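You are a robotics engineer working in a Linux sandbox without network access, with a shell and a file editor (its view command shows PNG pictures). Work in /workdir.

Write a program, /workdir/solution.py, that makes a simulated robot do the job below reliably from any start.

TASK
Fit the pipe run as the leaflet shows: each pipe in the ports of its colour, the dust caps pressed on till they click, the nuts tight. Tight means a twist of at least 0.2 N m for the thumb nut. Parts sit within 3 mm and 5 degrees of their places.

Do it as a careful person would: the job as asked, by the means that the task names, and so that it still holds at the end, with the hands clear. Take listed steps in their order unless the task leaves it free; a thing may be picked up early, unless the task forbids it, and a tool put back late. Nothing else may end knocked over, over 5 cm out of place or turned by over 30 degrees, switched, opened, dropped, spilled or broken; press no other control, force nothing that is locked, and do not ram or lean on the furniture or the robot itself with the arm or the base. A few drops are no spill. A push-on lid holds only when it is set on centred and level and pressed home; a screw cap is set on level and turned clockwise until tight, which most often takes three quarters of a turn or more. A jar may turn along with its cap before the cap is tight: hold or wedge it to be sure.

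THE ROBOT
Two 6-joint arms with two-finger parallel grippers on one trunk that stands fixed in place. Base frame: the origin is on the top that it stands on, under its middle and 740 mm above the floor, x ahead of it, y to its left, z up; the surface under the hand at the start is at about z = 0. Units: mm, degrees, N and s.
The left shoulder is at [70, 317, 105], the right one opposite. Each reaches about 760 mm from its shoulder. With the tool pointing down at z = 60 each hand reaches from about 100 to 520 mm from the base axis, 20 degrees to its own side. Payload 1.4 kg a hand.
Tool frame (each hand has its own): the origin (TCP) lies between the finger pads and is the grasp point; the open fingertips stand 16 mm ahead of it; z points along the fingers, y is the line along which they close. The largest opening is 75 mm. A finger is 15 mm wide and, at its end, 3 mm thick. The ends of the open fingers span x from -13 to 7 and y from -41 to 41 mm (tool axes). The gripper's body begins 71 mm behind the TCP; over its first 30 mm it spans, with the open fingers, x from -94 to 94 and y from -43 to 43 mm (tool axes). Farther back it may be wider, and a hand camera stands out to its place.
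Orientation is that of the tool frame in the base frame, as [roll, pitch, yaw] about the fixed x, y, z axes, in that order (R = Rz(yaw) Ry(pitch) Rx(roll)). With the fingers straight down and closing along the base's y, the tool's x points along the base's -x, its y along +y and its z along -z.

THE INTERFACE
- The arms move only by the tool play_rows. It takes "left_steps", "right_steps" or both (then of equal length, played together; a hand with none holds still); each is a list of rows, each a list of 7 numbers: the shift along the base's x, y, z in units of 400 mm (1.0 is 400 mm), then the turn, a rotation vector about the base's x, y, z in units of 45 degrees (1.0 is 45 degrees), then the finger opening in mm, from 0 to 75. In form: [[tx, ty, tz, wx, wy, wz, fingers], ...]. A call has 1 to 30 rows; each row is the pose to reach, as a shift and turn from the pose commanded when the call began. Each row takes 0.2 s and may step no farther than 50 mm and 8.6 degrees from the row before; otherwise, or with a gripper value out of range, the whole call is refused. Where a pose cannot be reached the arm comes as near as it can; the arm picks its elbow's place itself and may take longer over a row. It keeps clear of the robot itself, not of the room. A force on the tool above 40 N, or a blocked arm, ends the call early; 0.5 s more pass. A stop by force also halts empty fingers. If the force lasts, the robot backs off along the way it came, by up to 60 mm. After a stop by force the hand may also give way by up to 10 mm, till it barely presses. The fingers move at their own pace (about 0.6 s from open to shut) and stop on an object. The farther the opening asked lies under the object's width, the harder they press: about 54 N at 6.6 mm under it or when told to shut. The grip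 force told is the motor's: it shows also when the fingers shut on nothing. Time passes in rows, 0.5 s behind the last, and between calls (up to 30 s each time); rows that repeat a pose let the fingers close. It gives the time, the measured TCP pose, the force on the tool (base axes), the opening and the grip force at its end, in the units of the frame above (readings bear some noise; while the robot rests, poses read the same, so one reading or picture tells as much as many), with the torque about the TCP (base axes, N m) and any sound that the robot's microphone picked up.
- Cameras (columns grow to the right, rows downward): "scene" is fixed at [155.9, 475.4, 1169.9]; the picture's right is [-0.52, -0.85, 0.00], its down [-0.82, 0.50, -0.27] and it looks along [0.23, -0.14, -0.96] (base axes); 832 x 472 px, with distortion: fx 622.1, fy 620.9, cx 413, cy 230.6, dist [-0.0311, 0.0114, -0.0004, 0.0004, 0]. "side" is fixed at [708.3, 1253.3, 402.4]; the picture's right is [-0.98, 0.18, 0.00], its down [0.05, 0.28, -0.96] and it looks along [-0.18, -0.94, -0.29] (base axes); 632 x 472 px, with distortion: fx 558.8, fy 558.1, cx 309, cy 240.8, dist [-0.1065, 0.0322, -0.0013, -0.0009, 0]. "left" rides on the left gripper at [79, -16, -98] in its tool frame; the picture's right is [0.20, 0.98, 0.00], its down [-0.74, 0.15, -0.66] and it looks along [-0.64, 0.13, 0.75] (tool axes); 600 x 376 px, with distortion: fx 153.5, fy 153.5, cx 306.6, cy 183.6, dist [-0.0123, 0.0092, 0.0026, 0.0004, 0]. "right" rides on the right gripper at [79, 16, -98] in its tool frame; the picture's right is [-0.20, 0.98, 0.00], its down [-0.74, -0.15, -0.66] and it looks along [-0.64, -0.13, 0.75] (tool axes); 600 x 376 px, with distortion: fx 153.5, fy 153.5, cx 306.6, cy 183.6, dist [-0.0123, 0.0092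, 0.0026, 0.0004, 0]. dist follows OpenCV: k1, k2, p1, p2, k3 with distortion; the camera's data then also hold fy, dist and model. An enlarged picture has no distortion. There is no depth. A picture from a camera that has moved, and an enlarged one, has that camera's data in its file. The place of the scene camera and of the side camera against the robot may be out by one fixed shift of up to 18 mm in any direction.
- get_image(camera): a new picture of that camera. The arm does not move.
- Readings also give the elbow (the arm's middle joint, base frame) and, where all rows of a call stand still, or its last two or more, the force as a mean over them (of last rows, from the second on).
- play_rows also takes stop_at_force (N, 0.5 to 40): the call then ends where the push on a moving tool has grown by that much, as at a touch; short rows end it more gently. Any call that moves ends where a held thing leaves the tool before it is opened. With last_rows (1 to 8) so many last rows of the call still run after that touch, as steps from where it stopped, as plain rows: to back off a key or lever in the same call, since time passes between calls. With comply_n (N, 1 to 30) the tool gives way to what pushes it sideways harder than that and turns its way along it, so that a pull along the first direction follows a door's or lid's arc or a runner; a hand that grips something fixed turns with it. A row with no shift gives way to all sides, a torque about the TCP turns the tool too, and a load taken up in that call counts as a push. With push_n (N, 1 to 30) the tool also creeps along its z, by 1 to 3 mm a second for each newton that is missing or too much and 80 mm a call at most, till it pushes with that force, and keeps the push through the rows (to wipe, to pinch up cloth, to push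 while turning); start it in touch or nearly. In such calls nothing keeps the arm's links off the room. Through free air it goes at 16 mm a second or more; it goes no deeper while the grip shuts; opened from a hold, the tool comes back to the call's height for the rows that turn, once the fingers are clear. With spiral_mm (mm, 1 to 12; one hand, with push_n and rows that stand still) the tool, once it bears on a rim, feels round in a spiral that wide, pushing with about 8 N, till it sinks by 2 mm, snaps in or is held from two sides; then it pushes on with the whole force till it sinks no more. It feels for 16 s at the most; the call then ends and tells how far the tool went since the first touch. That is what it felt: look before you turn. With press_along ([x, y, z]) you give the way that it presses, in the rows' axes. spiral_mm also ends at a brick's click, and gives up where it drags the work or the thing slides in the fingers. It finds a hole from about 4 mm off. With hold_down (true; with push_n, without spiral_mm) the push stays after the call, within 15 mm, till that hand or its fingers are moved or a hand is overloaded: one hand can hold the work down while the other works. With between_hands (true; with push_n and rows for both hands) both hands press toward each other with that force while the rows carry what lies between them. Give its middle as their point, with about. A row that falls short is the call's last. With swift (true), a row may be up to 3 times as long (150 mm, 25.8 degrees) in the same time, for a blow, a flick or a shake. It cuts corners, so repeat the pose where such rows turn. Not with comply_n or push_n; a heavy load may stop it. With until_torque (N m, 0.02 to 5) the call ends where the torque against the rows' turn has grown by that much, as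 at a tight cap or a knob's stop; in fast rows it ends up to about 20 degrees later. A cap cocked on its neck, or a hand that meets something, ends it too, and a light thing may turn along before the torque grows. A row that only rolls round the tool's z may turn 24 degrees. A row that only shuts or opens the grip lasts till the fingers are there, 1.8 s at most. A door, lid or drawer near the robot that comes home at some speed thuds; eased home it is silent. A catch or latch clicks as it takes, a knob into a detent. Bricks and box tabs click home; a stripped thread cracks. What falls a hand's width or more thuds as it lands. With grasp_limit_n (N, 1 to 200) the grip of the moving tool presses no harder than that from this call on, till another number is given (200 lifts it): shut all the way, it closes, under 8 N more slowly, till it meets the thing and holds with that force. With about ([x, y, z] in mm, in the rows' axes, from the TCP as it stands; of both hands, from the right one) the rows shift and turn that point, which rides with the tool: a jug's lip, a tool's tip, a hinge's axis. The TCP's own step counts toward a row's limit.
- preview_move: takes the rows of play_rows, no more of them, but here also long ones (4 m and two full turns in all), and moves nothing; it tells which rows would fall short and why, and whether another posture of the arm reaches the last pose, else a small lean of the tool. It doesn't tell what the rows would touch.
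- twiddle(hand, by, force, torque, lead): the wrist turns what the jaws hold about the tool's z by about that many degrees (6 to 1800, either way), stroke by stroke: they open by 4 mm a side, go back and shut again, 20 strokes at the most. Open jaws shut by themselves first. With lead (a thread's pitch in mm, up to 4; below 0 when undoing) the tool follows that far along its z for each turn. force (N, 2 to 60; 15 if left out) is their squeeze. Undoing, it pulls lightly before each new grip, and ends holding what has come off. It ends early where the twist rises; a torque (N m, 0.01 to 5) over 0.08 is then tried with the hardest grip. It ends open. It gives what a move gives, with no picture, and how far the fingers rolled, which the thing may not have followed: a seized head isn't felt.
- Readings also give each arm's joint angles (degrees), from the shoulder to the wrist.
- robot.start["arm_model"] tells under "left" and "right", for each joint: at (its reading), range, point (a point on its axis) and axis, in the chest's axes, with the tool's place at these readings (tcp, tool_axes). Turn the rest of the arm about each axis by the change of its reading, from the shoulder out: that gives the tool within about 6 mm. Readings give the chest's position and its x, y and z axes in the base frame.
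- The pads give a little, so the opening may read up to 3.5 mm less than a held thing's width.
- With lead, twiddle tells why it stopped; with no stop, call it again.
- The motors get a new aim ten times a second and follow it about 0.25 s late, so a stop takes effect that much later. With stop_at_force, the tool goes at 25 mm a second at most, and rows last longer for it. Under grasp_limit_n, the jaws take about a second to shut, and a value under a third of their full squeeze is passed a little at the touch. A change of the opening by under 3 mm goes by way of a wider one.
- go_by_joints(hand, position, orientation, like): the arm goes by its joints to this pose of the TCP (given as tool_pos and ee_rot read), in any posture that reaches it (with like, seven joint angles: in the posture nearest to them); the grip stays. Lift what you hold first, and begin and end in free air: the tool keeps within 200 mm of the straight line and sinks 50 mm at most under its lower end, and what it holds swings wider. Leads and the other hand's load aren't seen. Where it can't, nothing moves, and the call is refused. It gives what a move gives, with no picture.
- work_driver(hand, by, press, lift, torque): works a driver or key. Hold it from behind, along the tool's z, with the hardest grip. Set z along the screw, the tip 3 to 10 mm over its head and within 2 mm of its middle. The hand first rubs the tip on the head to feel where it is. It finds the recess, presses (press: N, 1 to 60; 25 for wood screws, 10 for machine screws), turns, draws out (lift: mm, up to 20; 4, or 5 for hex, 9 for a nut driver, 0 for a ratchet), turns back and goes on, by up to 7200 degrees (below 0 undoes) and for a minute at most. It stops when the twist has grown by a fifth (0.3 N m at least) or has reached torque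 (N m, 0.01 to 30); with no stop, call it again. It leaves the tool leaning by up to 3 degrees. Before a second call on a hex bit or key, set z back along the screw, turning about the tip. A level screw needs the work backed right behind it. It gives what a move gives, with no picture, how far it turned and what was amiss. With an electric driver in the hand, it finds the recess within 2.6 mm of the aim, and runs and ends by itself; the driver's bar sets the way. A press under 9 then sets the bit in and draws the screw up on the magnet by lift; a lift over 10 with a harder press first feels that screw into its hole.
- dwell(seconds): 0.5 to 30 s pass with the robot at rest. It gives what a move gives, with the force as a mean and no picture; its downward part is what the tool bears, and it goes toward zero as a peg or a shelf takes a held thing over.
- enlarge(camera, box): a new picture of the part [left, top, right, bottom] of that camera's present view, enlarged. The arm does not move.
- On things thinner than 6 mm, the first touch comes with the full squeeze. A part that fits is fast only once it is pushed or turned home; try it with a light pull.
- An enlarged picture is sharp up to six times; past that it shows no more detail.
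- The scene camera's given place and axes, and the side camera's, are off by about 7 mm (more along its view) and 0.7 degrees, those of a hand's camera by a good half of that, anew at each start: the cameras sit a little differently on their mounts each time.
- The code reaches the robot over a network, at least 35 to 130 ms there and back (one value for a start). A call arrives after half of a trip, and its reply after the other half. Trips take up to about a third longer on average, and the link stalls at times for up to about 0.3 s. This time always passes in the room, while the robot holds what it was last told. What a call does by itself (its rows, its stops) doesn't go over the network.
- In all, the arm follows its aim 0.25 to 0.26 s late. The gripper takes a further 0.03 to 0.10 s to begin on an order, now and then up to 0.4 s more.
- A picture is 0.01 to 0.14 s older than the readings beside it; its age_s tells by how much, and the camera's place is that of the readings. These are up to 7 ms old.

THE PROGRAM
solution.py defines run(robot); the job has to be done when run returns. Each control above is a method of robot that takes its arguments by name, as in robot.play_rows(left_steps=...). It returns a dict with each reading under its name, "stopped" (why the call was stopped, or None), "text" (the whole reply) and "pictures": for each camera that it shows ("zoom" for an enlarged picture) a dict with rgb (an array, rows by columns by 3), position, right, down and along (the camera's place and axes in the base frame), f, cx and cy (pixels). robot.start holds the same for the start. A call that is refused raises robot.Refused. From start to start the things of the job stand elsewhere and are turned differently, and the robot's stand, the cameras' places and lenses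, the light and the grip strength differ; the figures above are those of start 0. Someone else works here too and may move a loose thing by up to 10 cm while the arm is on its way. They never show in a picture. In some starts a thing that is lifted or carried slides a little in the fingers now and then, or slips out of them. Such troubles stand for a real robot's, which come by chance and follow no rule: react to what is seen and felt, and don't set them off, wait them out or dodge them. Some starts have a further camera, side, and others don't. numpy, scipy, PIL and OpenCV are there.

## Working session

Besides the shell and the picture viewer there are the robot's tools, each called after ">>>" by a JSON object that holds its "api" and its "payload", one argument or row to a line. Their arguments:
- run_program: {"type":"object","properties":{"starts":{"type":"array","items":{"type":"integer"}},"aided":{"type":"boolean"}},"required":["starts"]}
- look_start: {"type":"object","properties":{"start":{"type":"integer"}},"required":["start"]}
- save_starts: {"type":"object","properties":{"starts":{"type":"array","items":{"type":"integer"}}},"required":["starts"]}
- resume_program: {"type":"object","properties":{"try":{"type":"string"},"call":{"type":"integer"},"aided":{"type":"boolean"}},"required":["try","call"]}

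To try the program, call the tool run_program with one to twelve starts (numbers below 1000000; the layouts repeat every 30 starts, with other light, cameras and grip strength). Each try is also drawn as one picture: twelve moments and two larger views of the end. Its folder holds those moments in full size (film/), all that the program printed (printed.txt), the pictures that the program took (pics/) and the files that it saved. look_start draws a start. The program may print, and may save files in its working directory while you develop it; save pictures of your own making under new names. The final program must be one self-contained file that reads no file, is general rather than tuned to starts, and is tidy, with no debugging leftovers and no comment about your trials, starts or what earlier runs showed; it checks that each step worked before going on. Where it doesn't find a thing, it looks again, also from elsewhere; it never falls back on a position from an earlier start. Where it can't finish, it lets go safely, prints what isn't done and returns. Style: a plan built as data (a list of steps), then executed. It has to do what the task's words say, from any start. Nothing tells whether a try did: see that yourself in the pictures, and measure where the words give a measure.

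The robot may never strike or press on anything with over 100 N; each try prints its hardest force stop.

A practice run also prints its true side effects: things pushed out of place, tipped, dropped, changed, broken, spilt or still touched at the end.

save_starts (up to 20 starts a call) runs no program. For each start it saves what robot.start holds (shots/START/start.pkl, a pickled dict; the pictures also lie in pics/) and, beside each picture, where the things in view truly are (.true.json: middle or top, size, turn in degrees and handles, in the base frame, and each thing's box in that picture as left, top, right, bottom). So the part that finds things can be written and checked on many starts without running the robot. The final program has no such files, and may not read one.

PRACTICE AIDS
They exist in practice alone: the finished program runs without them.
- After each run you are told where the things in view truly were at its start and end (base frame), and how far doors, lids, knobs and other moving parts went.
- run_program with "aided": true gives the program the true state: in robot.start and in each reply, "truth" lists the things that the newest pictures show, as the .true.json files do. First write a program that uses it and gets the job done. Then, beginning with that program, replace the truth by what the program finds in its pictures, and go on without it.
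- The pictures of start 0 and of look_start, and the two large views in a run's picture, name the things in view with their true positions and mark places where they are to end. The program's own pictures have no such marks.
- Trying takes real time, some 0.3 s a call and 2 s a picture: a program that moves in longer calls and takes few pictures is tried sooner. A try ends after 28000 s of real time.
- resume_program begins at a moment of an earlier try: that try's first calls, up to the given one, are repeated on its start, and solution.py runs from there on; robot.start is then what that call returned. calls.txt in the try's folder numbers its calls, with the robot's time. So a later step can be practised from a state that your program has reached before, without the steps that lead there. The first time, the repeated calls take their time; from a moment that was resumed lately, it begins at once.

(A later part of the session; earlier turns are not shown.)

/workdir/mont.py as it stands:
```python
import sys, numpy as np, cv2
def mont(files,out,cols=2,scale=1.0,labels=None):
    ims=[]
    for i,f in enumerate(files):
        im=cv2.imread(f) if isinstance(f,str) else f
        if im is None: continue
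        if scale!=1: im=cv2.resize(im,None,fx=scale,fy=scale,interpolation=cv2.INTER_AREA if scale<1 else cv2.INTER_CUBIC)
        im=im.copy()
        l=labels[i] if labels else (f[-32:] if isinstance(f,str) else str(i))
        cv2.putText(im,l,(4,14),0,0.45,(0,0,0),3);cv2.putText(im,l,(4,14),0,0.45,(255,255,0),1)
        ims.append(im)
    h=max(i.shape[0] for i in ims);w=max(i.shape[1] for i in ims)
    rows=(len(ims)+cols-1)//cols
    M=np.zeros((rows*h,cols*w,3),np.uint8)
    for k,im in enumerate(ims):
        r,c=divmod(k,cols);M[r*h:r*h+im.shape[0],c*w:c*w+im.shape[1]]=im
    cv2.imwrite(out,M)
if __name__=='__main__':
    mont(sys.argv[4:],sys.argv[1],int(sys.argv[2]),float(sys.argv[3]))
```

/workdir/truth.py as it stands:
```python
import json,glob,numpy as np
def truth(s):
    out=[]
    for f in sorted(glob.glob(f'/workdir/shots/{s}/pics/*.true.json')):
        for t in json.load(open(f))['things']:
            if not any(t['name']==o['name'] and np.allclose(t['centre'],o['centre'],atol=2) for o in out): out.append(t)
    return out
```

```bash
cd /workdir; python3 - <<'EOF'
import pickle,numpy as np
np.set_printoptions(precision=2,suppress=True,linewidth=200)
from scipy.spatial.transform import Rotation as Ro
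for s in (0,1,2):
  d=pickle.load(open(f'shots/{s}/start.pkl','rb'))
  for h in ('left','right'):
    m=d['arm_model'][h]
    # bring to zero config
    P=[np.array(p) for p in m['point']];A=[np.array(a) for a in m['axis']];tcp=np.array(m['tcp']);R=np.array(m['tool_axes']).T
    q0=np.array([0,0,0,90,90,90,0.])
    for i in range(7):
        if np.linalg.norm(A[i])<.5: continue
        r=Ro.from_rotvec(A[i]/np.linalg.norm(A[i])*np.radians(q0[i]-m['at'][i])).as_matrix()
        for j in range(i+1,7):
            P[j]=P[i]+r@(P[j]-P[i]);A[j]=r@A[j]
        tcp=P[i]+r@(tcp-P[i]);R=r@R
    print(s,h,np.array(P).tolist().__repr__() if 0 else np.round(P,1).tolist(),'\n',np.round(A,3).tolist(),tcp,R.round(3).tolist())
EOF
python3 mont.py v/a.png 2 1 shots/18/pics/000_{side,left}.png shots/3/pics/000_{side,right}.png shots/{1,4}/pics/000_{left,right}.png; grep -h -o '{"name": "blue[^}]*}' shots/18/pics/*.true.json
```

```text
0 left [[60.0, 300.0, -40.9], [80.0, 300.0, 0.0], [80.0, 300.0, 0.0], [80.0, 300.0, 264.0], [325.0, 299.9, 324.1], [364.5, 300.0, 250.1], [325.0, 300.0, 214.8]] 
 [[0.0, 0.0, -1.0], [0.0, 1.0, 0.0], [0.0, 0.0, 0.0], [0.0, 1.0, 0.0], [0.0, 1.0, 0.0], [1.0, -0.0, -0.0], [0.0, 0.0, 1.0]] [281.   300.02  83.73] [[-1.0, 0.0, -0.0], [0.0, 1.0, -0.0], [0.0, 0.0, -1.0]]
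0 right [[60.0, -300.0, -40.9], [80.0, -299.9, -0.0], [80.0, -299.9, -0.0], [79.9, -299.9, 264.0], [325.0, -300.0, 324.0], [364.5, -300.0, 250.0], [325.0, -300.1, 214.7]] 
 [[0.0, 0.0, 1.0], [0.0, 1.0, 0.0], [0.0, 0.0, 0.0], [0.0, 1.0, 0.0], [0.0, 1.0, 0.0], [-1.0, 0.0, -0.0], [0.0, -0.0, -1.0]] [ 281.   -300.01   83.73] [[-1.0, -0.0, 0.0], [-0.0, 1.0, -0.0], [-0.0, -0.0, -1.0]]
1 left [[60.0, 300.0, -40.9], [80.0, 299.9, 0.0], [80.0, 299.9, 0.0], [80.0, 299.9, 264.0], [325.0, 300.0, 324.1], [364.5, 300.0, 250.0], [325.0, 300.1, 214.8]] 
 [[0.0, 0.0, -1.0], [0.0, 1.0, 0.0], [0.0, 0.0, 0.0], [0.0, 1.0, -0.0], [0.0, 1.0, 0.0], [1.0, -0.0, -0.0], [0.0, -0.0, 1.0]] [281.05 299.99  83.72] [[-1.0, -0.0, -0.0], [0.0, 1.0, 0.0], [-0.0, 0.0, -1.0]]
1 right [[60.0, -300.0, -40.9], [80.0, -300.0, -0.0], [80.0, -300.0, -0.0], [80.0, -300.0, 264.0], [325.0, -300.0, 324.0], [364.5, -300.0, 250.0], [325.0, -300.0, 214.7]] 
 [[0.0, 0.0, 1.0], [0.0, 1.0, 0.0], [0.0, 0.0, 0.0], [0.0, 1.0, 0.0], [0.0, 1.0, 0.0], [-1.0, 0.0, -0.0], [0.0, 0.0, -1.0]] [ 280.97 -299.99   83.79] [[-1.0, 0.0, 0.0], [0.0, 1.0, 0.0], [0.0, 0.0, -1.0]]
2 left [[60.0, 300.0, -40.9], [80.0, 300.0, -0.0], [80.0, 300.0, -0.0], [79.9, 300.0, 264.0], [324.9, 300.0, 324.1], [364.5, 300.0, 250.1], [325.0, 300.0, 214.8]] 
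 [[0.0, 0.0, -1.0], [-0.0, 1.0, 0.0], [0.0, 0.0, 0.0], [-0.0, 1.0, 0.0], [-0.0, 1.0, 0.0], [1.0, 0.0, 0.0], [-0.0, -0.0, 1.0]] [281.   299.99  83.74] [[-1.0, -0.0, 0.0], [-0.0, 1.0, 0.0], [-0.0, -0.0, -1.0]]
2 right [[60.0, -300.0, -40.9], [80.0, -300.0, -0.0], [80.0, -300.0, -0.0], [80.0, -300.0, 264.1], [324.9, -300.0, 324.0], [364.5, -300.0, 250.0], [324.9, -300.0, 214.7]] 
 [[0.0, 0.0, 1.0], [-0.0, 1.0, 0.0], [0.0, 0.0, 0.0], [-0.0, 1.0, 0.0], [-0.0, 1.0, 0.0], [-1.0, -0.0, -0.0], [0.0, 0.0, -1.0]] [ 280.95 -300.1    83.71] [[-1.0, -0.0, 0.0], [-0.0, 1.0, 0.0], [-0.0, 0.0, -1.0]]
{"name": "blue banded pipe", "centre": [311.0, -7.0, 16.0], "size": [226.0, 12.0, 45.0], "yaw": 180.0, "tilt": 131, "foot_top_z": [-4.0, 35.0], "box": [-40, 26, 24, 92]}
{"name": "blue banded pipe", "centre": [311.0, -7.0, 16.0], "size": [226.0, 12.0, 45.0], "yaw": 180.0, "tilt": 131, "foot_top_z": [-4.0, 35.0]}
{"name": "blue banded pipe", "centre": [311.0, -7.0, 16.0], "size": [226.0, 12.0, 45.0], "yaw": 180.0, "tilt": 131, "foot_top_z": [-4.0, 35.0], "box": [365, 215, 460, 234]}
{"name": "blue banded pipe", "centre": [311.0, -7.0, 16.0], "size": [226.0, 12.0, 45.0], "yaw": 180.0, "tilt": 131, "foot_top_z": [-4.0, 35.0]}
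```

View /workdir/v/a.png

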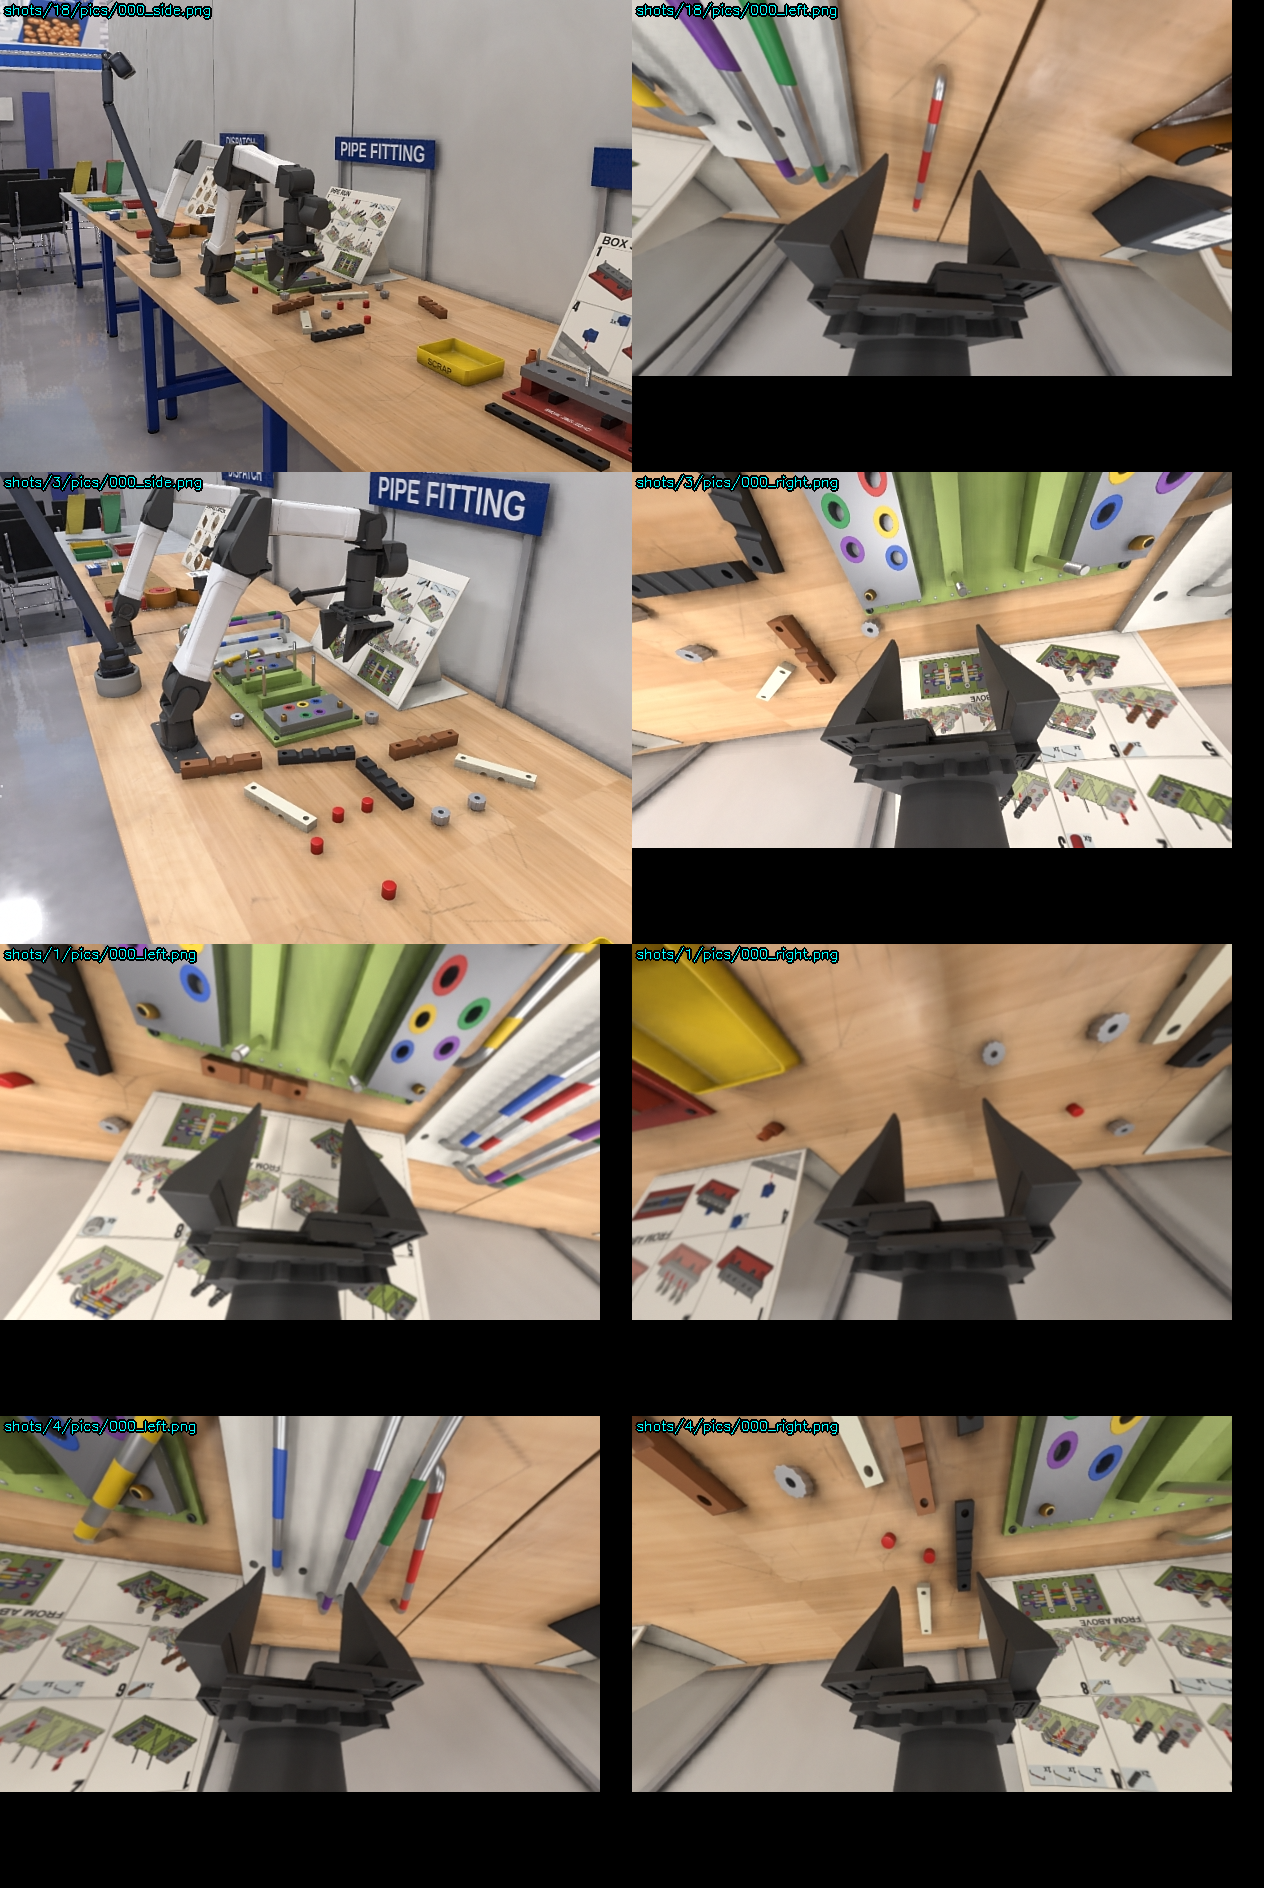

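```bash
cd /workdir; cat > solution.py <<'EOF'
import numpy as np, time, pickle
from scipy.spatial.transform import Rotation as Ro
np.set_printoptions(precision=2,suppress=True,linewidth=200)
def rot(e): return Ro.from_euler('xyz',e,degrees=True).as_matrix()
def Rv(v): return Ro.from_rotvec(np.radians(v)).as_matrix()
DOWN=np.diag([-1.,1,-1])
def run(robot):
    h='left'
    s=robot.start
    cp=np.array(s[h+'_tool_pos']);cR=rot(s[h+'_ee_rot'])
    log=[]
    def go(p,R,g=75,show=False):
        nonlocal cp,cR
        p=np.array(p,float);d=p-cp;w=Ro.from_matrix(R@cR.T).as_rotvec(degrees=True)
        n=int(max(1,np.ceil(np.linalg.norm(d)/35),np.ceil(np.linalg.norm(w)/7)))
        rows=[list(d*k/n/400)+list(w*k/n/45)+[g] for k in range(1,n+1)]
        t=time.time()
        r=robot.play_rows(**{h+'_steps':rows})
        cp,cR=p,R
        e=Ro.from_matrix(rot(r[h+'_ee_rot'])@R.T).as_rotvec(degrees=True)
        print(n,'rows wall %.1f'%(time.time()-t),'t',r['t'],p,'err',np.array(r[h+'_tool_pos'])-p,e,'F',r[h+'_force'],r['stopped'],list(r['pictures']))
        if show: print(r['text'],r.keys())
        return r
    def snap(r):
        t=time.time()
        q=robot.get_image(camera=h)
        log.append(({k:v for k,v in r.items() if k!='pictures'},q['pictures'][h]))
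        print('  pic wall %.1f'%(time.time()-t), q['t'] if 't' in q else q.keys())
        return q
    r=go([380,294,160],DOWN,show=True)
    q=snap(r);print(q['text'],q.keys())
    for p,w in [([380,240,160],[0,0,0]),([340,240,160],[0,0,0]),([340,140,160],[0,0,0]),([340,340,160],[0,0,0]),([340,240,160],[0,0,45]),([340,240,160],[0,0,90]),([340,140,160],[0,0,80]),([340,340,160],[0,0,0]),([340,340,160],[0,0,-80]),([340,240,160],[0,0,-45]),([380,240,200],[0,-20,0]),([400,240,250],[0,-40,0]),([380,140,200],[20,-20,0]),([380,340,200],[-20,-20,0]),([380,240,160],[0,0,0])]:
        r=go(p,Rv(w)@DOWN); snap(r)
    for dx in [(1,0,0),(2,0,0),(3,0,0),(4,0,0),(3,0,0),(2,0,0),(1,0,0),(0,0,0),(0,1,0),(0,2,0),(0,3,0),(0,2,0),(0,1,0),(0,0,0),(0,0,-1),(0,0,-2),(0,0,-3),(0,0,-2),(0,0,-1),(0,0,0)]:
        r=go(np.array([380,240,160])+dx,DOWN)
    r=robot.dwell(seconds=2);print(r['text'])
    for box in ([0,0,300,188],[300,0,600,188],[250,90,350,152]):
        t=time.time()
        q=robot.enlarge(camera=h,box=box);print(time.time()-t,q['text'],q['pictures']['zoom']['rgb'].shape)
    for g in (50,25,10,0):
        r=go([380,240,160],DOWN,g);print(r[h+'_grip_width'],r[h+'_grasp_force'])
        q=robot.enlarge(camera=h,box=[200,70,400,196])
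    print(robot.preview_move(left_steps=[[0.5,0,0,0,0,0,75],[1,0,0,0,0,0,75]])['text'])
    pickle.dump(log,open('log.pkl','wb'))
EOF
```

```text
(no output)
```

>>> {"api": "run_program", "payload": {
  "starts": [1]
}}

```text
start 1: the program ran to its end; ended at 51 s after 65 calls; force stops 0; side effects: none; picture: runs/003_start1/film.png
truly, at the start (base frame, mm): red banded pipe middle [342.0, 595.0, 27.0], turned 0.0 degrees; yellow banded pipe middle [226.0, 455.0, 23.0], turned 6.0 degrees; blue banded pipe middle [342.0, 558.0, 27.0], turned 0.0 degrees; green banded pipe middle [342.0, 669.0, 39.0], turned 0.0 degrees; purple banded pipe middle [342.0, 632.0, 39.0], turned 0.0 degrees; black clamp block middle [242.0, 0.0, 9.0], turned 178.0 degrees; black clamp block middle [401.0, 31.0, 9.0], turned -103.0 degrees; brown clamp block middle [135.0, -180.0, 12.0], turned -87.0 degrees; brown clamp block middle [419.0, 230.0, 12.0], turned 179.0 degrees; cream clamp block middle [84.0, 159.0, 8.0], turned -129.0 degrees; cream clamp block middle [358.0, -29.0, 8.0], turned -92.0 degrees; thumb nut middle [65.0, -57.0, 10.0], turned 111.0 degrees; thumb nut middle [391.0, -223.0, 10.0], turned -130.0 degrees; thumb nut middle [395.0, -96.0, 10.0], turned 103.0 degrees; thumb nut middle [569.0, -7.0, 10.0], turned 68.0 degrees; dust cap middle [514.0, -92.0, 9.0], turned 143.0 degrees
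truly, at the end (base frame, mm): red banded pipe middle [342.0, 595.0, 27.0], turned 0.0 degrees; yellow banded pipe middle [226.0, 455.0, 23.0], turned 6.0 degrees; blue banded pipe middle [342.0, 558.0, 27.0], turned 0.0 degrees; green banded pipe middle [342.0, 669.0, 39.0], turned 0.0 degrees; purple banded pipe middle [342.0, 632.0, 39.0], turned 0.0 degrees; black clamp block middle [242.0, 0.0, 9.0], turned 178.0 degrees; black clamp block middle [401.0, 31.0, 9.0], turned -103.0 degrees; brown clamp block middle [135.0, -180.0, 12.0], turned -87.0 degrees; brown clamp block middle [419.0, 230.0, 12.0], turned 179.0 degrees; cream clamp block middle [84.0, 159.0, 8.0], turned -129.0 degrees; cream clamp block middle [358.0, -29.0, 8.0], turned -92.0 degrees; thumb nut middle [65.0, -57.0, 10.0], turned 111.0 degrees; thumb nut middle [391.0, -223.0, 10.0], turned -130.0 degrees; thumb nut middle [395.0, -96.0, 10.0], turned 103.0 degrees; thumb nut middle [569.0, -7.0, 10.0], turned 68.0 degrees; dust cap middle [514.0, -92.0, 9.0], turned 143.0 degrees
.] err [3.3 7.2 4. ] [-2.09 -2.41  0.26] F [0.9, 0.1, 2.2] None []
1 rows wall 0.6 t 38.3 [380. 241. 160.] err [3.3 8.2 4. ] [-2.09 -2.31  0.26] F [2.0, 1.1, 1.0] None []
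1 rows wall 0.7 t 39.1 [380. 240. 160.] err [3.2 8.8 3.9] [-2.09 -2.31  0.26] F [1.5, 0.6, -0.4] None []
1 rows wall 1.4 t 39.9 [380. 240. 159.] err [3.3 8.7 4.9] [-2.09 -2.31  0.26] F [2.2, 0.4, 1.5] None []
1 rows wall 0.5 t 40.7 [380. 240. 158.] err [3.4 8.7 5.8] [-2.09 -2.41  0.26] F [3.5, 0.3, 3.7] None []
1 rows wall 0.6 t 41.4 [380. 240. 157.] err [2.5 8.7 5.4] [-2.09 -2.11  0.26] F [3.8, 0.4, 2.5] None []
1 rows wall 0.7 t 42.2 [380. 240. 158.] err [2.4 8.8 4.3] [-2.09 -2.11  0.26] F [2.1, -0.8, 1.9] None []
1 rows wall 0.7 t 43.0 [380. 240. 159.] err [2.3 8.8 3.3] [-2.09 -2.01  0.26] F [2.9, 0.3, 1.4] None []
1 rows wall 0.7 t 43.8 [380. 240. 160.] err [2.2 8.8 2.3] [-2.09 -2.01  0.26] F [1.3, 1.0, 0.3] None []
t: 46.3
left_tool_pos: [382.2, 248.8, 162.3]
left_ee_rot: [-178.0, 2.0, -179.7]
left_force: [1.7, 0.0, 1.1]
left_mean force: [1.49, 0.13, 0.9]
left_moment: [-0.06, 0.02, -0.06]
left_grip_width: 74.9
left_grasp_force: 0.2
left_joint angles: [7.1, 20.7, 0.0, 71.2, 85.9, 88.2, 7.4]
left_elbow: [174.0, 287.1, 354.1]
right_tool_pos: [397.4, -294.4, 126.8]
right_ee_rot: [179.3, -0.3, 179.9]
right_force: [-0.2, 0.0, -0.8]
right_mean force: [-0.05, 0.29, 0.0]
right_moment: [-0.03, 0.0, 0.0]
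right_grip_width: 75.0
right_grasp_force: 0.1
right_joint angles: [0.5, 25.0, 0.0, 73.7, 81.6, 89.3, 0.7]
right_elbow: [192.5, -301.1, 343.2]
chest position: [0.2, 0.0, 104.9]
chest axes: [[1.0, 0.0, 0.0], [0.0, 1.0, 0.0], [0.0, 0.0, 1.0]]
1.6129870414733887 1.99 times; it has an f, cx and cy of its own (377, 600, 3)
0.8367006778717041 1.99 times; it has an f, cx and cy of its own (377, 600, 3)
0.7126235961914062 5.96 times; it has an f, cx and cy of its own (377, 600, 3)
1 rows wall 0.8 t 47.5 [380. 240. 160.] err [2.1 9.  2.2] [-1.99 -2.01  0.37] F [-0.4, -0.5, -0.6] None []
50.2 0.0
1 rows wall 0.8 t 48.6 [380. 240. 160.] err [2.  8.6 2.2] [-1.99 -2.01  0.27] F [-1.3, 1.5, -1.9] None []
25.1 0.0
1 rows wall 1.0 t 49.6 [380. 240. 160.] err [2.1 8.9 2.3] [-1.99 -2.01  0.37] F [-0.6, 0.4, -0.8] None []
10.1 0.0
1 rows wall 0.9 t 50.7 [380. 240. 160.] err [2.1 8.6 2.2] [-1.99 -2.01  0.27] F [-1.7, 0.2, -1.3] None []
0.0 39.1
left hand would fall short: row 1, 2 (row 1: joint 4 at its end (1 is at the shoulder); short by 180.0 mm and 0.0 degrees; no clear posture reaches the last pose from here)
```

```bash
cd /workdir; ls runs; ls runs/003*/ runs/003*/pics | head -30; cat runs/003*/printed.txt
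```

```text
002_start0
003_start1
runs/003_start1/:
calls.txt
film
film.png
log.pkl
pics
printed.txt
solution.py

runs/003_start1/pics:
000_left.json
000_left.png
000_right.json
000_right.png
000_scene.json
000_scene.png
000_side.json
000_side.png
002_left.json
002_left.png
004_left.json
004_left.png
006_left.json
006_left.png
008_left.json
008_left.png
011_left.json
011_left.png
013_left.json
013_left.png
2 rows wall 0.9 t 1.1 [380. 294. 160.] err [ 4.3 -0.8 -9. ] [-0.5  0.8  0. ] F [-0.6, 0.1, -2.1] None []
t: 1.1
left_tool_pos: [384.3, 293.2, 151.0]
left_ee_rot: [-179.5, -0.8, -180.0]
left_force: [-0.6, 0.1, -2.1]
left_moment: [-0.04, -0.08, 0.01]
left_grip_width: 74.9
left_grasp_force: 0.1
left_joint angles: [0.8, 22.9, 0.0, 71.1, 86.7, 89.5, 0.8]
left_elbow: [182.4, 296.4, 348.5]
right_tool_pos: [397.4, -294.3, 126.8]
right_ee_rot: [179.3, -0.3, 179.9]
right_force: [1.0, -0.2, -0.5]
right_moment: [-0.01, 0.01, 0.02]
right_grip_width: 75.0
right_grasp_force: 0.0
right_joint angles: [0.5, 25.0, 0.0, 73.7, 81.6, 89.3, 0.7]
right_elbow: [192.5, -301.1, 343.2]
left joints allow a turn about the tool's z of: [120.0, -120.0]
chest position: [0.2, 0.0, 104.9]
chest axes: [[1.0, 0.0, 0.0], [0.0, 1.0, 0.0], [0.0, 0.0, 1.0]] dict_keys(['stopped', 'text', 't', 'left_tool_pos', 'left_ee_rot', 'left_force', 'left_moment', 'left_grip_width', 'left_grasp_force', 'left_joint angles', 'left_elbow', 'right_tool_pos', 'right_ee_rot', 'right_force', 'right_moment', 'right_grip_width', 'right_grasp_force', 'right_joint angles', 'right_elbow', "left joints allow a turn about the tool's z of", 'chest position', 'chest axes', 'pictures'])
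  pic wall 1.2 dict_keys(['stopped', 'text', 'taken', 'pictures'])
taken dict_keys(['stopped', 'text', 'taken', 'pictures'])
2 rows wall 0.9 t 2.2 [380. 240. 160.] err [ 0.   1.  -6.9] [-0.39  0.7  -1.4 ] F [-2.1, 0.3, -2.9] None []
  pic wall 1.2 dict_keys(['stopped', 'text', 'taken', 'pictures'])
2 rows wall 0.8 t 3.2 [340. 240. 160.] err [-0.9  0.2 -0.7] [-0.4  1.2 -0.4] F [5.2, -0.2, 3.0] None []
  pic wall 1.0 dict_keys(['stopped', 'text', 'taken', 'pictures'])
3 rows wall 1.0 t 4.5 [340. 140. 160.] err [ 2.  -0.1 -0.1] [-1.11 -0.88 -1.61] F [-4.9, 2.9, -4.5] None []
  pic wall 1.1 dict_keys(['stopped', 'text', 'taken', 'pictures'])
6 rows wall 1.4 t 6.3 [340. 340. 160.] err [ 2.  -3.7 -1. ] [0.19 0.7  1.8 ] F [4.2, 0.8, 1.7] None []
  pic wall 1.6 dict_keys(['stopped', 'text', 'taken', 'pictures'])
7 rows wall 1.7 t 8.4 [340. 240. 160.] err [-0.3  4.9 -1.3] [-0.12  1.13 -2.61] F [5.4, 0.8, 3.5] None []
  pic wall 1.3 dict_keys(['stopped', 'text', 'taken', 'pictures'])
7 rows wall 1.8 t 10.4 [340. 240. 160.] err [-0.8 -2.1 -1.4] [-0.07  1.1  -2.9 ] F [4.4, -1.7, 2.2] None []
  pic wall 1.7 dict_keys(['stopped', 'text', 'taken', 'pictures'])
3 rows wall 1.0 t 11.7 [340. 140. 160.] err [-8.9  3.5 -2. ] [-0.07  0.72 -0.7 ] F [-4.5, 1.8, -3.8] None []
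  pic wall 1.7 dict_keys(['stopped', 'text', 'taken', 'pictures'])
12 rows wall 2.4 t 14.8 [340. 340. 160.] err [-2.5 -2.3 -1.2] [ 0.41 -0.39  2.7 ] F [-6.2, -1.3, -3.2] None []
  pic wall 1.1 dict_keys(['stopped', 'text', 'taken', 'pictures'])
12 rows wall 2.3 t 17.8 [340. 340. 160.] err [-2.8  2.7 -0.9] [0.33 0.88 2.8 ] F [5.7, 1.0, 3.4] None []
  pic wall 1.7 dict_keys(['stopped', 'text', 'taken', 'pictures'])
5 rows wall 1.3 t 19.5 [340. 240. 160.] err [ 2.9  4.5 -0.6] [-0.3  -0.56 -2.9 ] F [-4.5, 2.6, -3.7] None []
  pic wall 1.0 dict_keys(['stopped', 'text', 'taken', 'pictures'])
8 rows wall 2.0 t 21.8 [380. 240. 200.] err [ -5.1  -2.4 -11.7] [ 0.35  3.19 -2.1 ] F [-0.3, -0.9, -2.0] None []
  pic wall 1.1 dict_keys(['stopped', 'text', 'taken', 'pictures'])
3 rows wall 1.1 t 23.1 [400. 240. 250.] err [-7.9  1.7 -4.6] [-0.32  2.3  -0.05] F [3.3, 0.0, 4.3] None []
  pic wall 1.6 dict_keys(['stopped', 'text', 'taken', 'pictures'])
4 rows wall 1.1 t 24.6 [380. 140. 200.] err [ 4.7  6.6 -0.4] [-2.88 -1.93 -1.6 ] F [-6.0, 5.2, -5.2] None []
  pic wall 1.0 dict_keys(['stopped', 'text', 'taken', 'pictures'])
6 rows wall 1.6 t 26.5 [380. 340. 200.] err [ 0.5 14.7 -1.6] [ 0.99 -1.24  3.69] F [-4.3, -1.3, -5.1] None []
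  pic wall 1.1 dict_keys(['stopped', 'text', 'taken', 'pictures'])
5 rows wall 1.5 t 28.1 [380. 240. 160.] err [3.5 6.8 2.3] [-3.62 -3.17 -1.  ] F [-5.3, -0.1, -4.3] None []
  pic wall 1.5 dict_keys(['stopped', 'text', 'taken', 'pictures'])
1 rows wall 0.8 t 29.0 [381. 240. 160.] err [-0.4  9.2  3.4] [-2.09 -2.51  0.25] F [-7.7, 0.9, -4.5] None []
1 rows wall 0.7 t 29.8 [382. 240. 160.] err [-1.3  9.2  3.3] [-2.09 -2.51  0.25] F [-7.4, 1.8, -3.4] None []
1 rows wall 0.7 t 30.6 [383. 240. 160.] err [-0.6  9.1  3.5] [-2.09 -2.51  0.25] F [-6.7, 0.7, -4.0] None []
1 rows wall 0.7 t 31.4 [384. 240. 160.] err [0.1 8.7 4.8] [-2.19 -2.71  0.25] F [-6.4, 1.5, -4.6] None []
1 rows wall 0.6 t 32.1 [383. 240. 160.] err [1.  8.7 4.9] [-2.09 -2.61  0.25] F [-5.0, 1.0, -2.9] None []
1 rows wall 0.7 t 32.9 [382. 240. 160.] err [2.2 8.6 4.9] [-2.19 -2.71  0.25] F [-2.4, 0.6, -1.1] None []
1 rows wall 0.7 t 33.7 [381. 240. 160.] err [3.2 8.6 5. ] [-2.19 -2.71  0.25] F [0.3, 0.4, 0.7] None []
1 rows wall 1.5 t 34.5 [380. 240. 160.] err [3.6 8.6 4.3] [-2.09 -2.51  0.25] F [4.4, 0.3, 2.5] None []
1 rows wall 0.7 t 35.2 [380. 241. 160.] err [3.8 7.8 4.2] [-2.09 -2.51  0.25] F [3.5, -0.1, 2.3] None []
1 rows wall 0.7 t 36.0 [380. 242. 160.] err [3.7 6.9 4.2] [-2.09 -2.51  0.25] F [4.0, -0.6, 3.1] None []
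1 rows wall 0.7 t 36.8 [380. 243. 160.] err [3.4 6.6 4.1] [-2.09 -2.41  0.36] F [3.7, -0.6, 2.0] None []
1 rows wall 0.7 t 37.6 [380. 242. 160.] err [3.3 7.2 4. ] [-2.09 -2.41  0.26] F [0.9, 0.1, 2.2] None []
1 rows wall 0.6 t 38.3 [380. 241. 160.] err [3.3 8.2 4. ] [-2.09 -2.31  0.26] F [2.0, 1.1, 1.0] None []
1 rows wall 0.7 t 39.1 [380. 240. 160.] err [3.2 8.8 3.9] [-2.09 -2.31  0.26] F [1.5, 0.6, -0.4] None []
1 rows wall 1.4 t 39.9 [380. 240. 159.] err [3.3 8.7 4.9] [-2.09 -2.31  0.26] F [2.2, 0.4, 1.5] None []
1 rows wall 0.5 t 40.7 [380. 240. 158.] err [3.4 8.7 5.8] [-2.09 -2.41  0.26] F [3.5, 0.3, 3.7] None []
1 rows wall 0.6 t 41.4 [380. 240. 157.] err [2.5 8.7 5.4] [-2.09 -2.11  0.26] F [3.8, 0.4, 2.5] None []
1 rows wall 0.7 t 42.2 [380. 240. 158.] err [2.4 8.8 4.3] [-2.09 -2.11  0.26] F [2.1, -0.8, 1.9] None []
1 rows wall 0.7 t 43.0 [380. 240. 159.] err [2.3 8.8 3.3] [-2.09 -2.01  0.26] F [2.9, 0.3, 1.4] None []
1 rows wall 0.7 t 43.8 [380. 240. 160.] err [2.2 8.8 2.3] [-2.09 -2.01  0.26] F [1.3, 1.0, 0.3] None []
t: 46.3
left_tool_pos: [382.2, 248.8, 162.3]
left_ee_rot: [-178.0, 2.0, -179.7]
left_force: [1.7, 0.0, 1.1]
left_mean force: [1.49, 0.13, 0.9]
left_moment: [-0.06, 0.02, -0.06]
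left_grip_width: 74.9
left_grasp_force: 0.2
left_joint angles: [7.1, 20.7, 0.0, 71.2, 85.9, 88.2, 7.4]
left_elbow: [174.0, 287.1, 354.1]
right_tool_pos: [397.4, -294.4, 126.8]
right_ee_rot: [179.3, -0.3, 179.9]
right_force: [-0.2, 0.0, -0.8]
right_mean force: [-0.05, 0.29, 0.0]
right_moment: [-0.03, 0.0, 0.0]
right_grip_width: 75.0
right_grasp_force: 0.1
right_joint angles: [0.5, 25.0, 0.0, 73.7, 81.6, 89.3, 0.7]
right_elbow: [192.5, -301.1, 343.2]
chest position: [0.2, 0.0, 104.9]
chest axes: [[1.0, 0.0, 0.0], [0.0, 1.0, 0.0], [0.0, 0.0, 1.0]]
1.6129870414733887 1.99 times; it has an f, cx and cy of its own (377, 600, 3)
0.8367006778717041 1.99 times; it has an f, cx and cy of its own (377, 600, 3)
0.7126235961914062 5.96 times; it has an f, cx and cy of its own (377, 600, 3)
1 rows wall 0.8 t 47.5 [380. 240. 160.] err [2.1 9.  2.2] [-1.99 -2.01  0.37] F [-0.4, -0.5, -0.6] None []
50.2 0.0
1 rows wall 0.8 t 48.6 [380. 240. 160.] err [2.  8.6 2.2] [-1.99 -2.01  0.27] F [-1.3, 1.5, -1.9] None []
25.1 0.0
1 rows wall 1.0 t 49.6 [380. 240. 160.] err [2.1 8.9 2.3] [-1.99 -2.01  0.37] F [-0.6, 0.4, -0.8] None []
10.1 0.0
1 rows wall 0.9 t 50.7 [380. 240. 160.] err [2.1 8.6 2.2] [-1.99 -2.01  0.27] F [-1.7, 0.2, -1.3] None []
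0.0 39.1
left hand would fall short: row 1, 2 (row 1: joint 4 at its end (1 is at the shoulder); short by 180.0 mm and 0.0 degrees; no clear posture reaches the last pose from here)
```

```bash
cd /workdir; ls runs/003_start1/pics/*.png | wc -l; python3 mont.py v/a.png 3 1 $(ls runs/003_start1/pics/*_left.png | sed -n '2,17p' | awk 'NR%2==1' ) $(ls runs/003_start1/pics/*zoom.png)
```

```text
27
```

View /workdir/v/a.png

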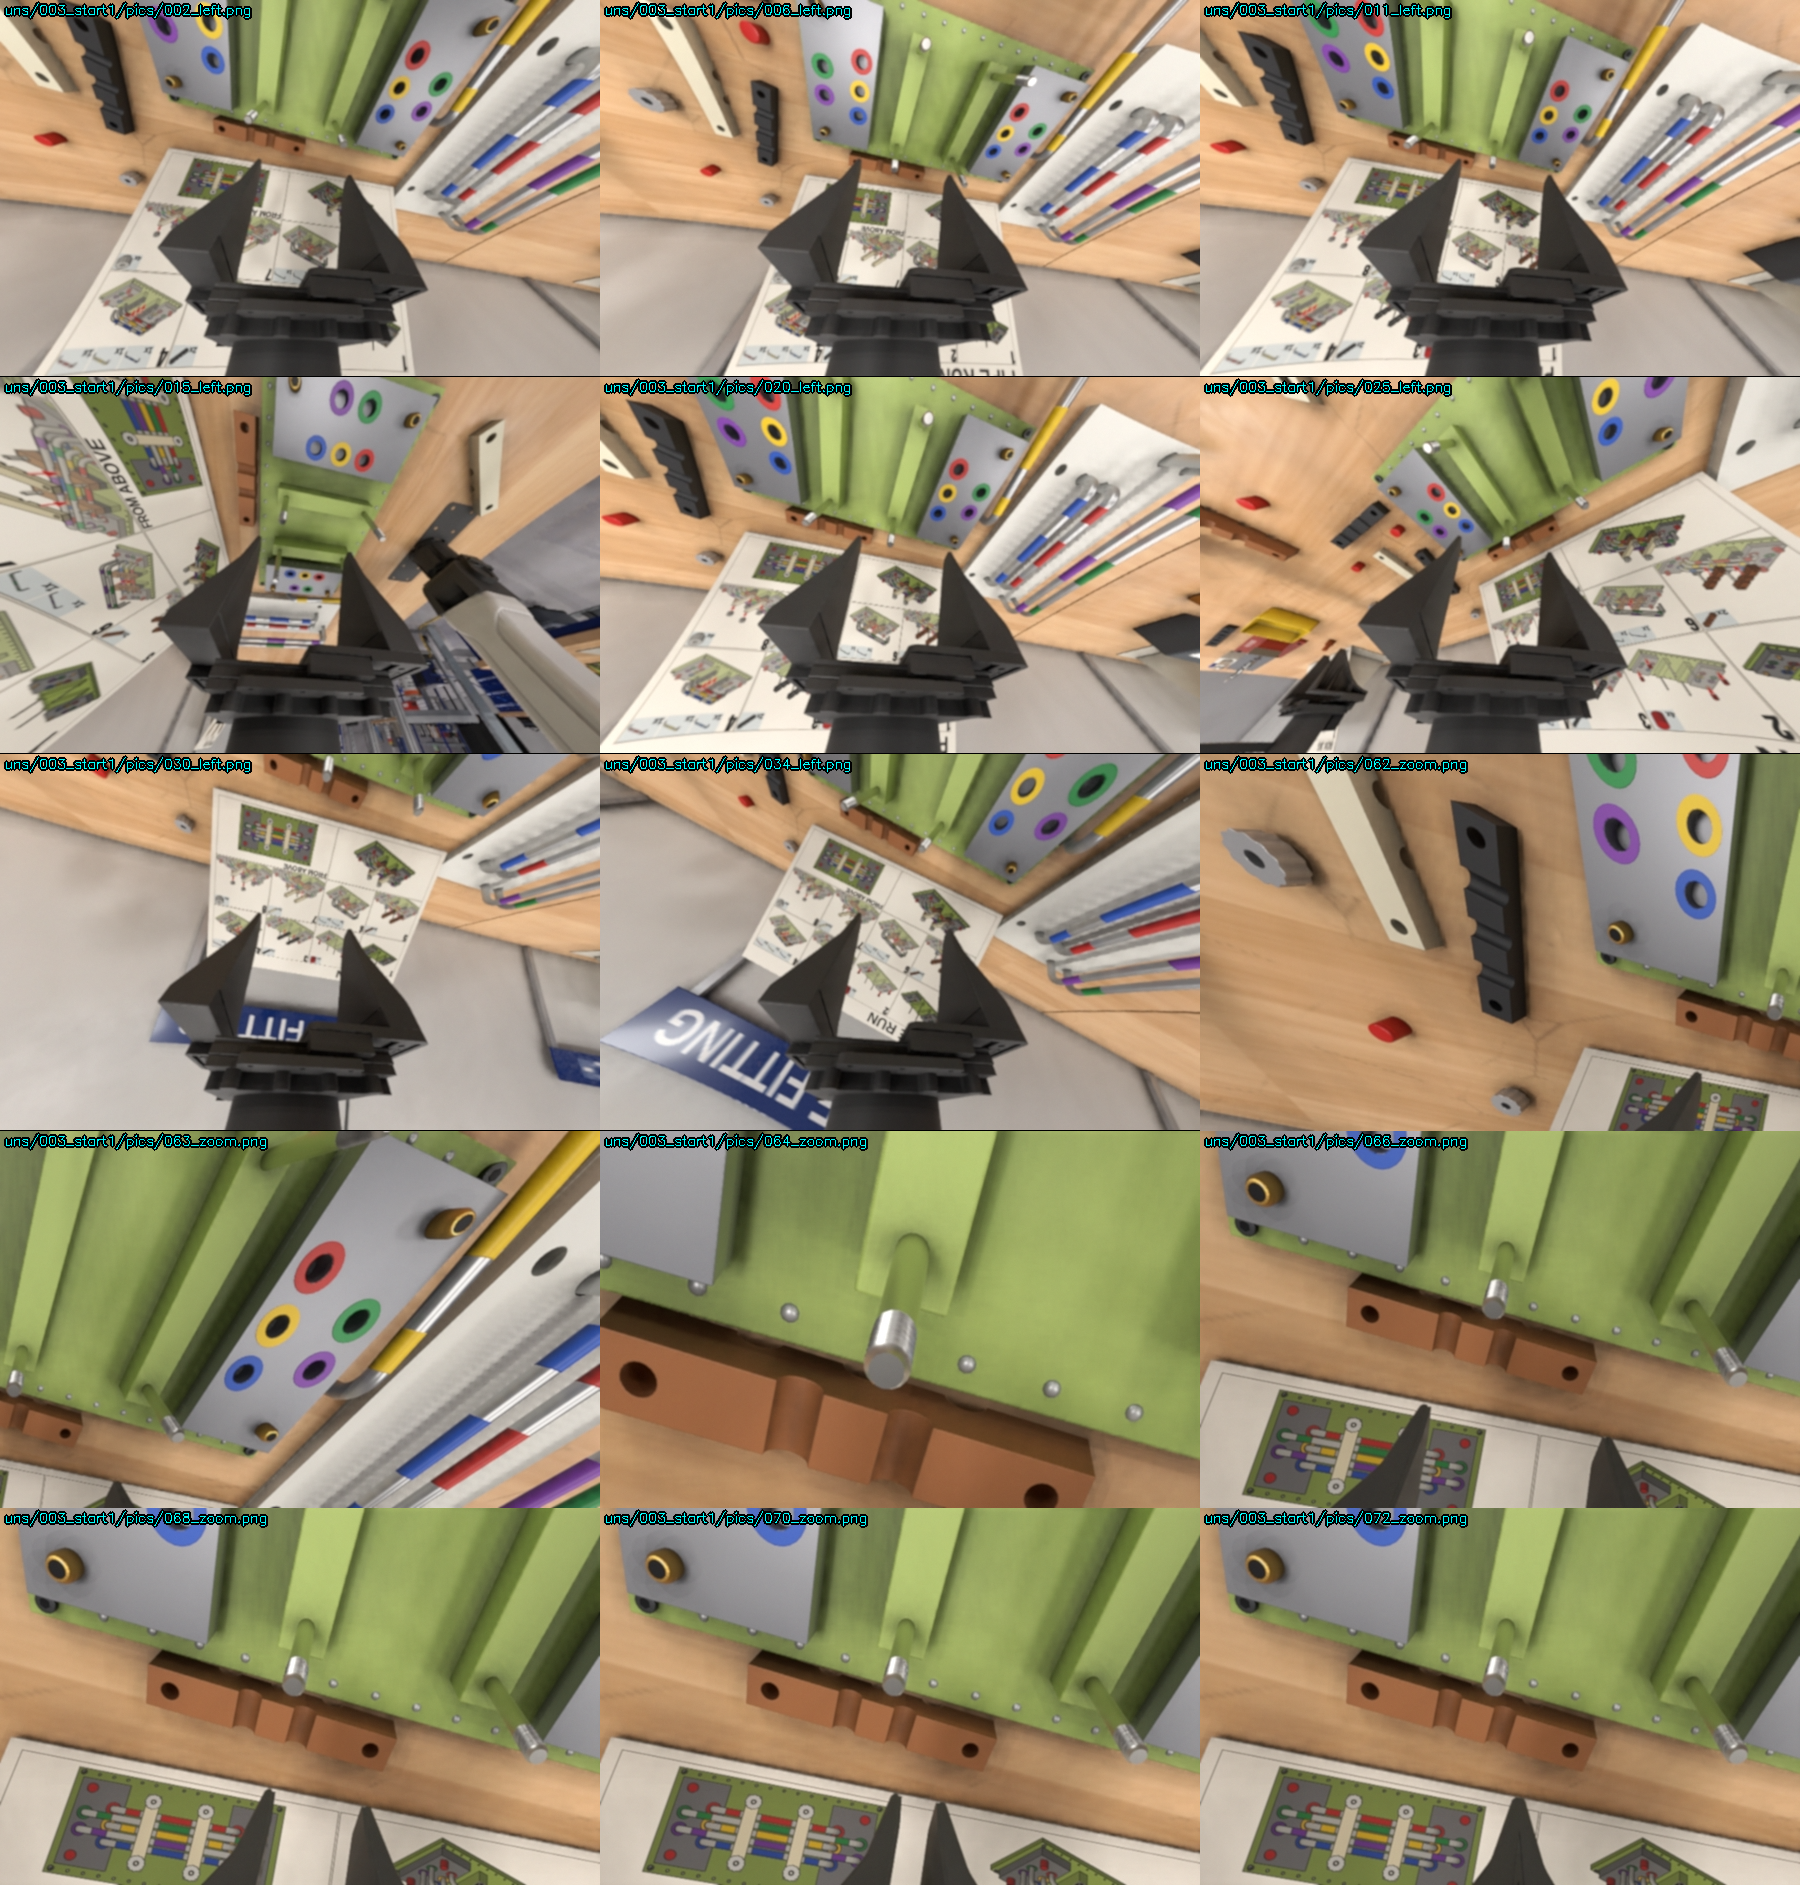

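```bash
cd /workdir
cat > geo0.py <<'EOF'
import numpy as np,cv2,json
from scipy.optimize import least_squares
from scipy.spatial.transform import Rotation as Ro
def load(f):
    c=json.load(open(f+'.json'));c['bgr']=cv2.imread(f+'.png');return c
a=load('runs/002_start0/pics/006_zoom')
# rectify to plane z
def ortho(c,z,cx,cy,yaw,W,H,s):
    u,v=np.meshgrid((np.arange(W*s)+.5)/s-W/2,H/2-(np.arange(H*s)+.5)/s)
    ca,sa=np.cos(np.radians(yaw)),np.sin(np.radians(yaw))
    P=np.stack([cx+ca*u-sa*v,cy+sa*u+ca*v,0*u+z],-1)-c['position']
    X=P@np.array([c['right'],c['down'],c['along']]).T
    return cv2.remap(c['bgr'],(c['f']*X[...,0]/X[...,2]+c['cx']).astype('f4'),(c['f']*X[...,1]/X[...,2]+c['cy']).astype('f4'),cv2.INTER_CUBIC)
im=ortho(a,30,470,330,-135,440,240,3)
cv2.imwrite('v/a.png',im)
b=cv2.imread('runs/002_start0/pics/010_zoom.png')
cv2.imwrite('v/b.png',cv2.resize(b,None,fx=2,fy=2,interpolation=cv2.INTER_CUBIC))
EOF
python3 geo0.py
```

```text
(no output)
```

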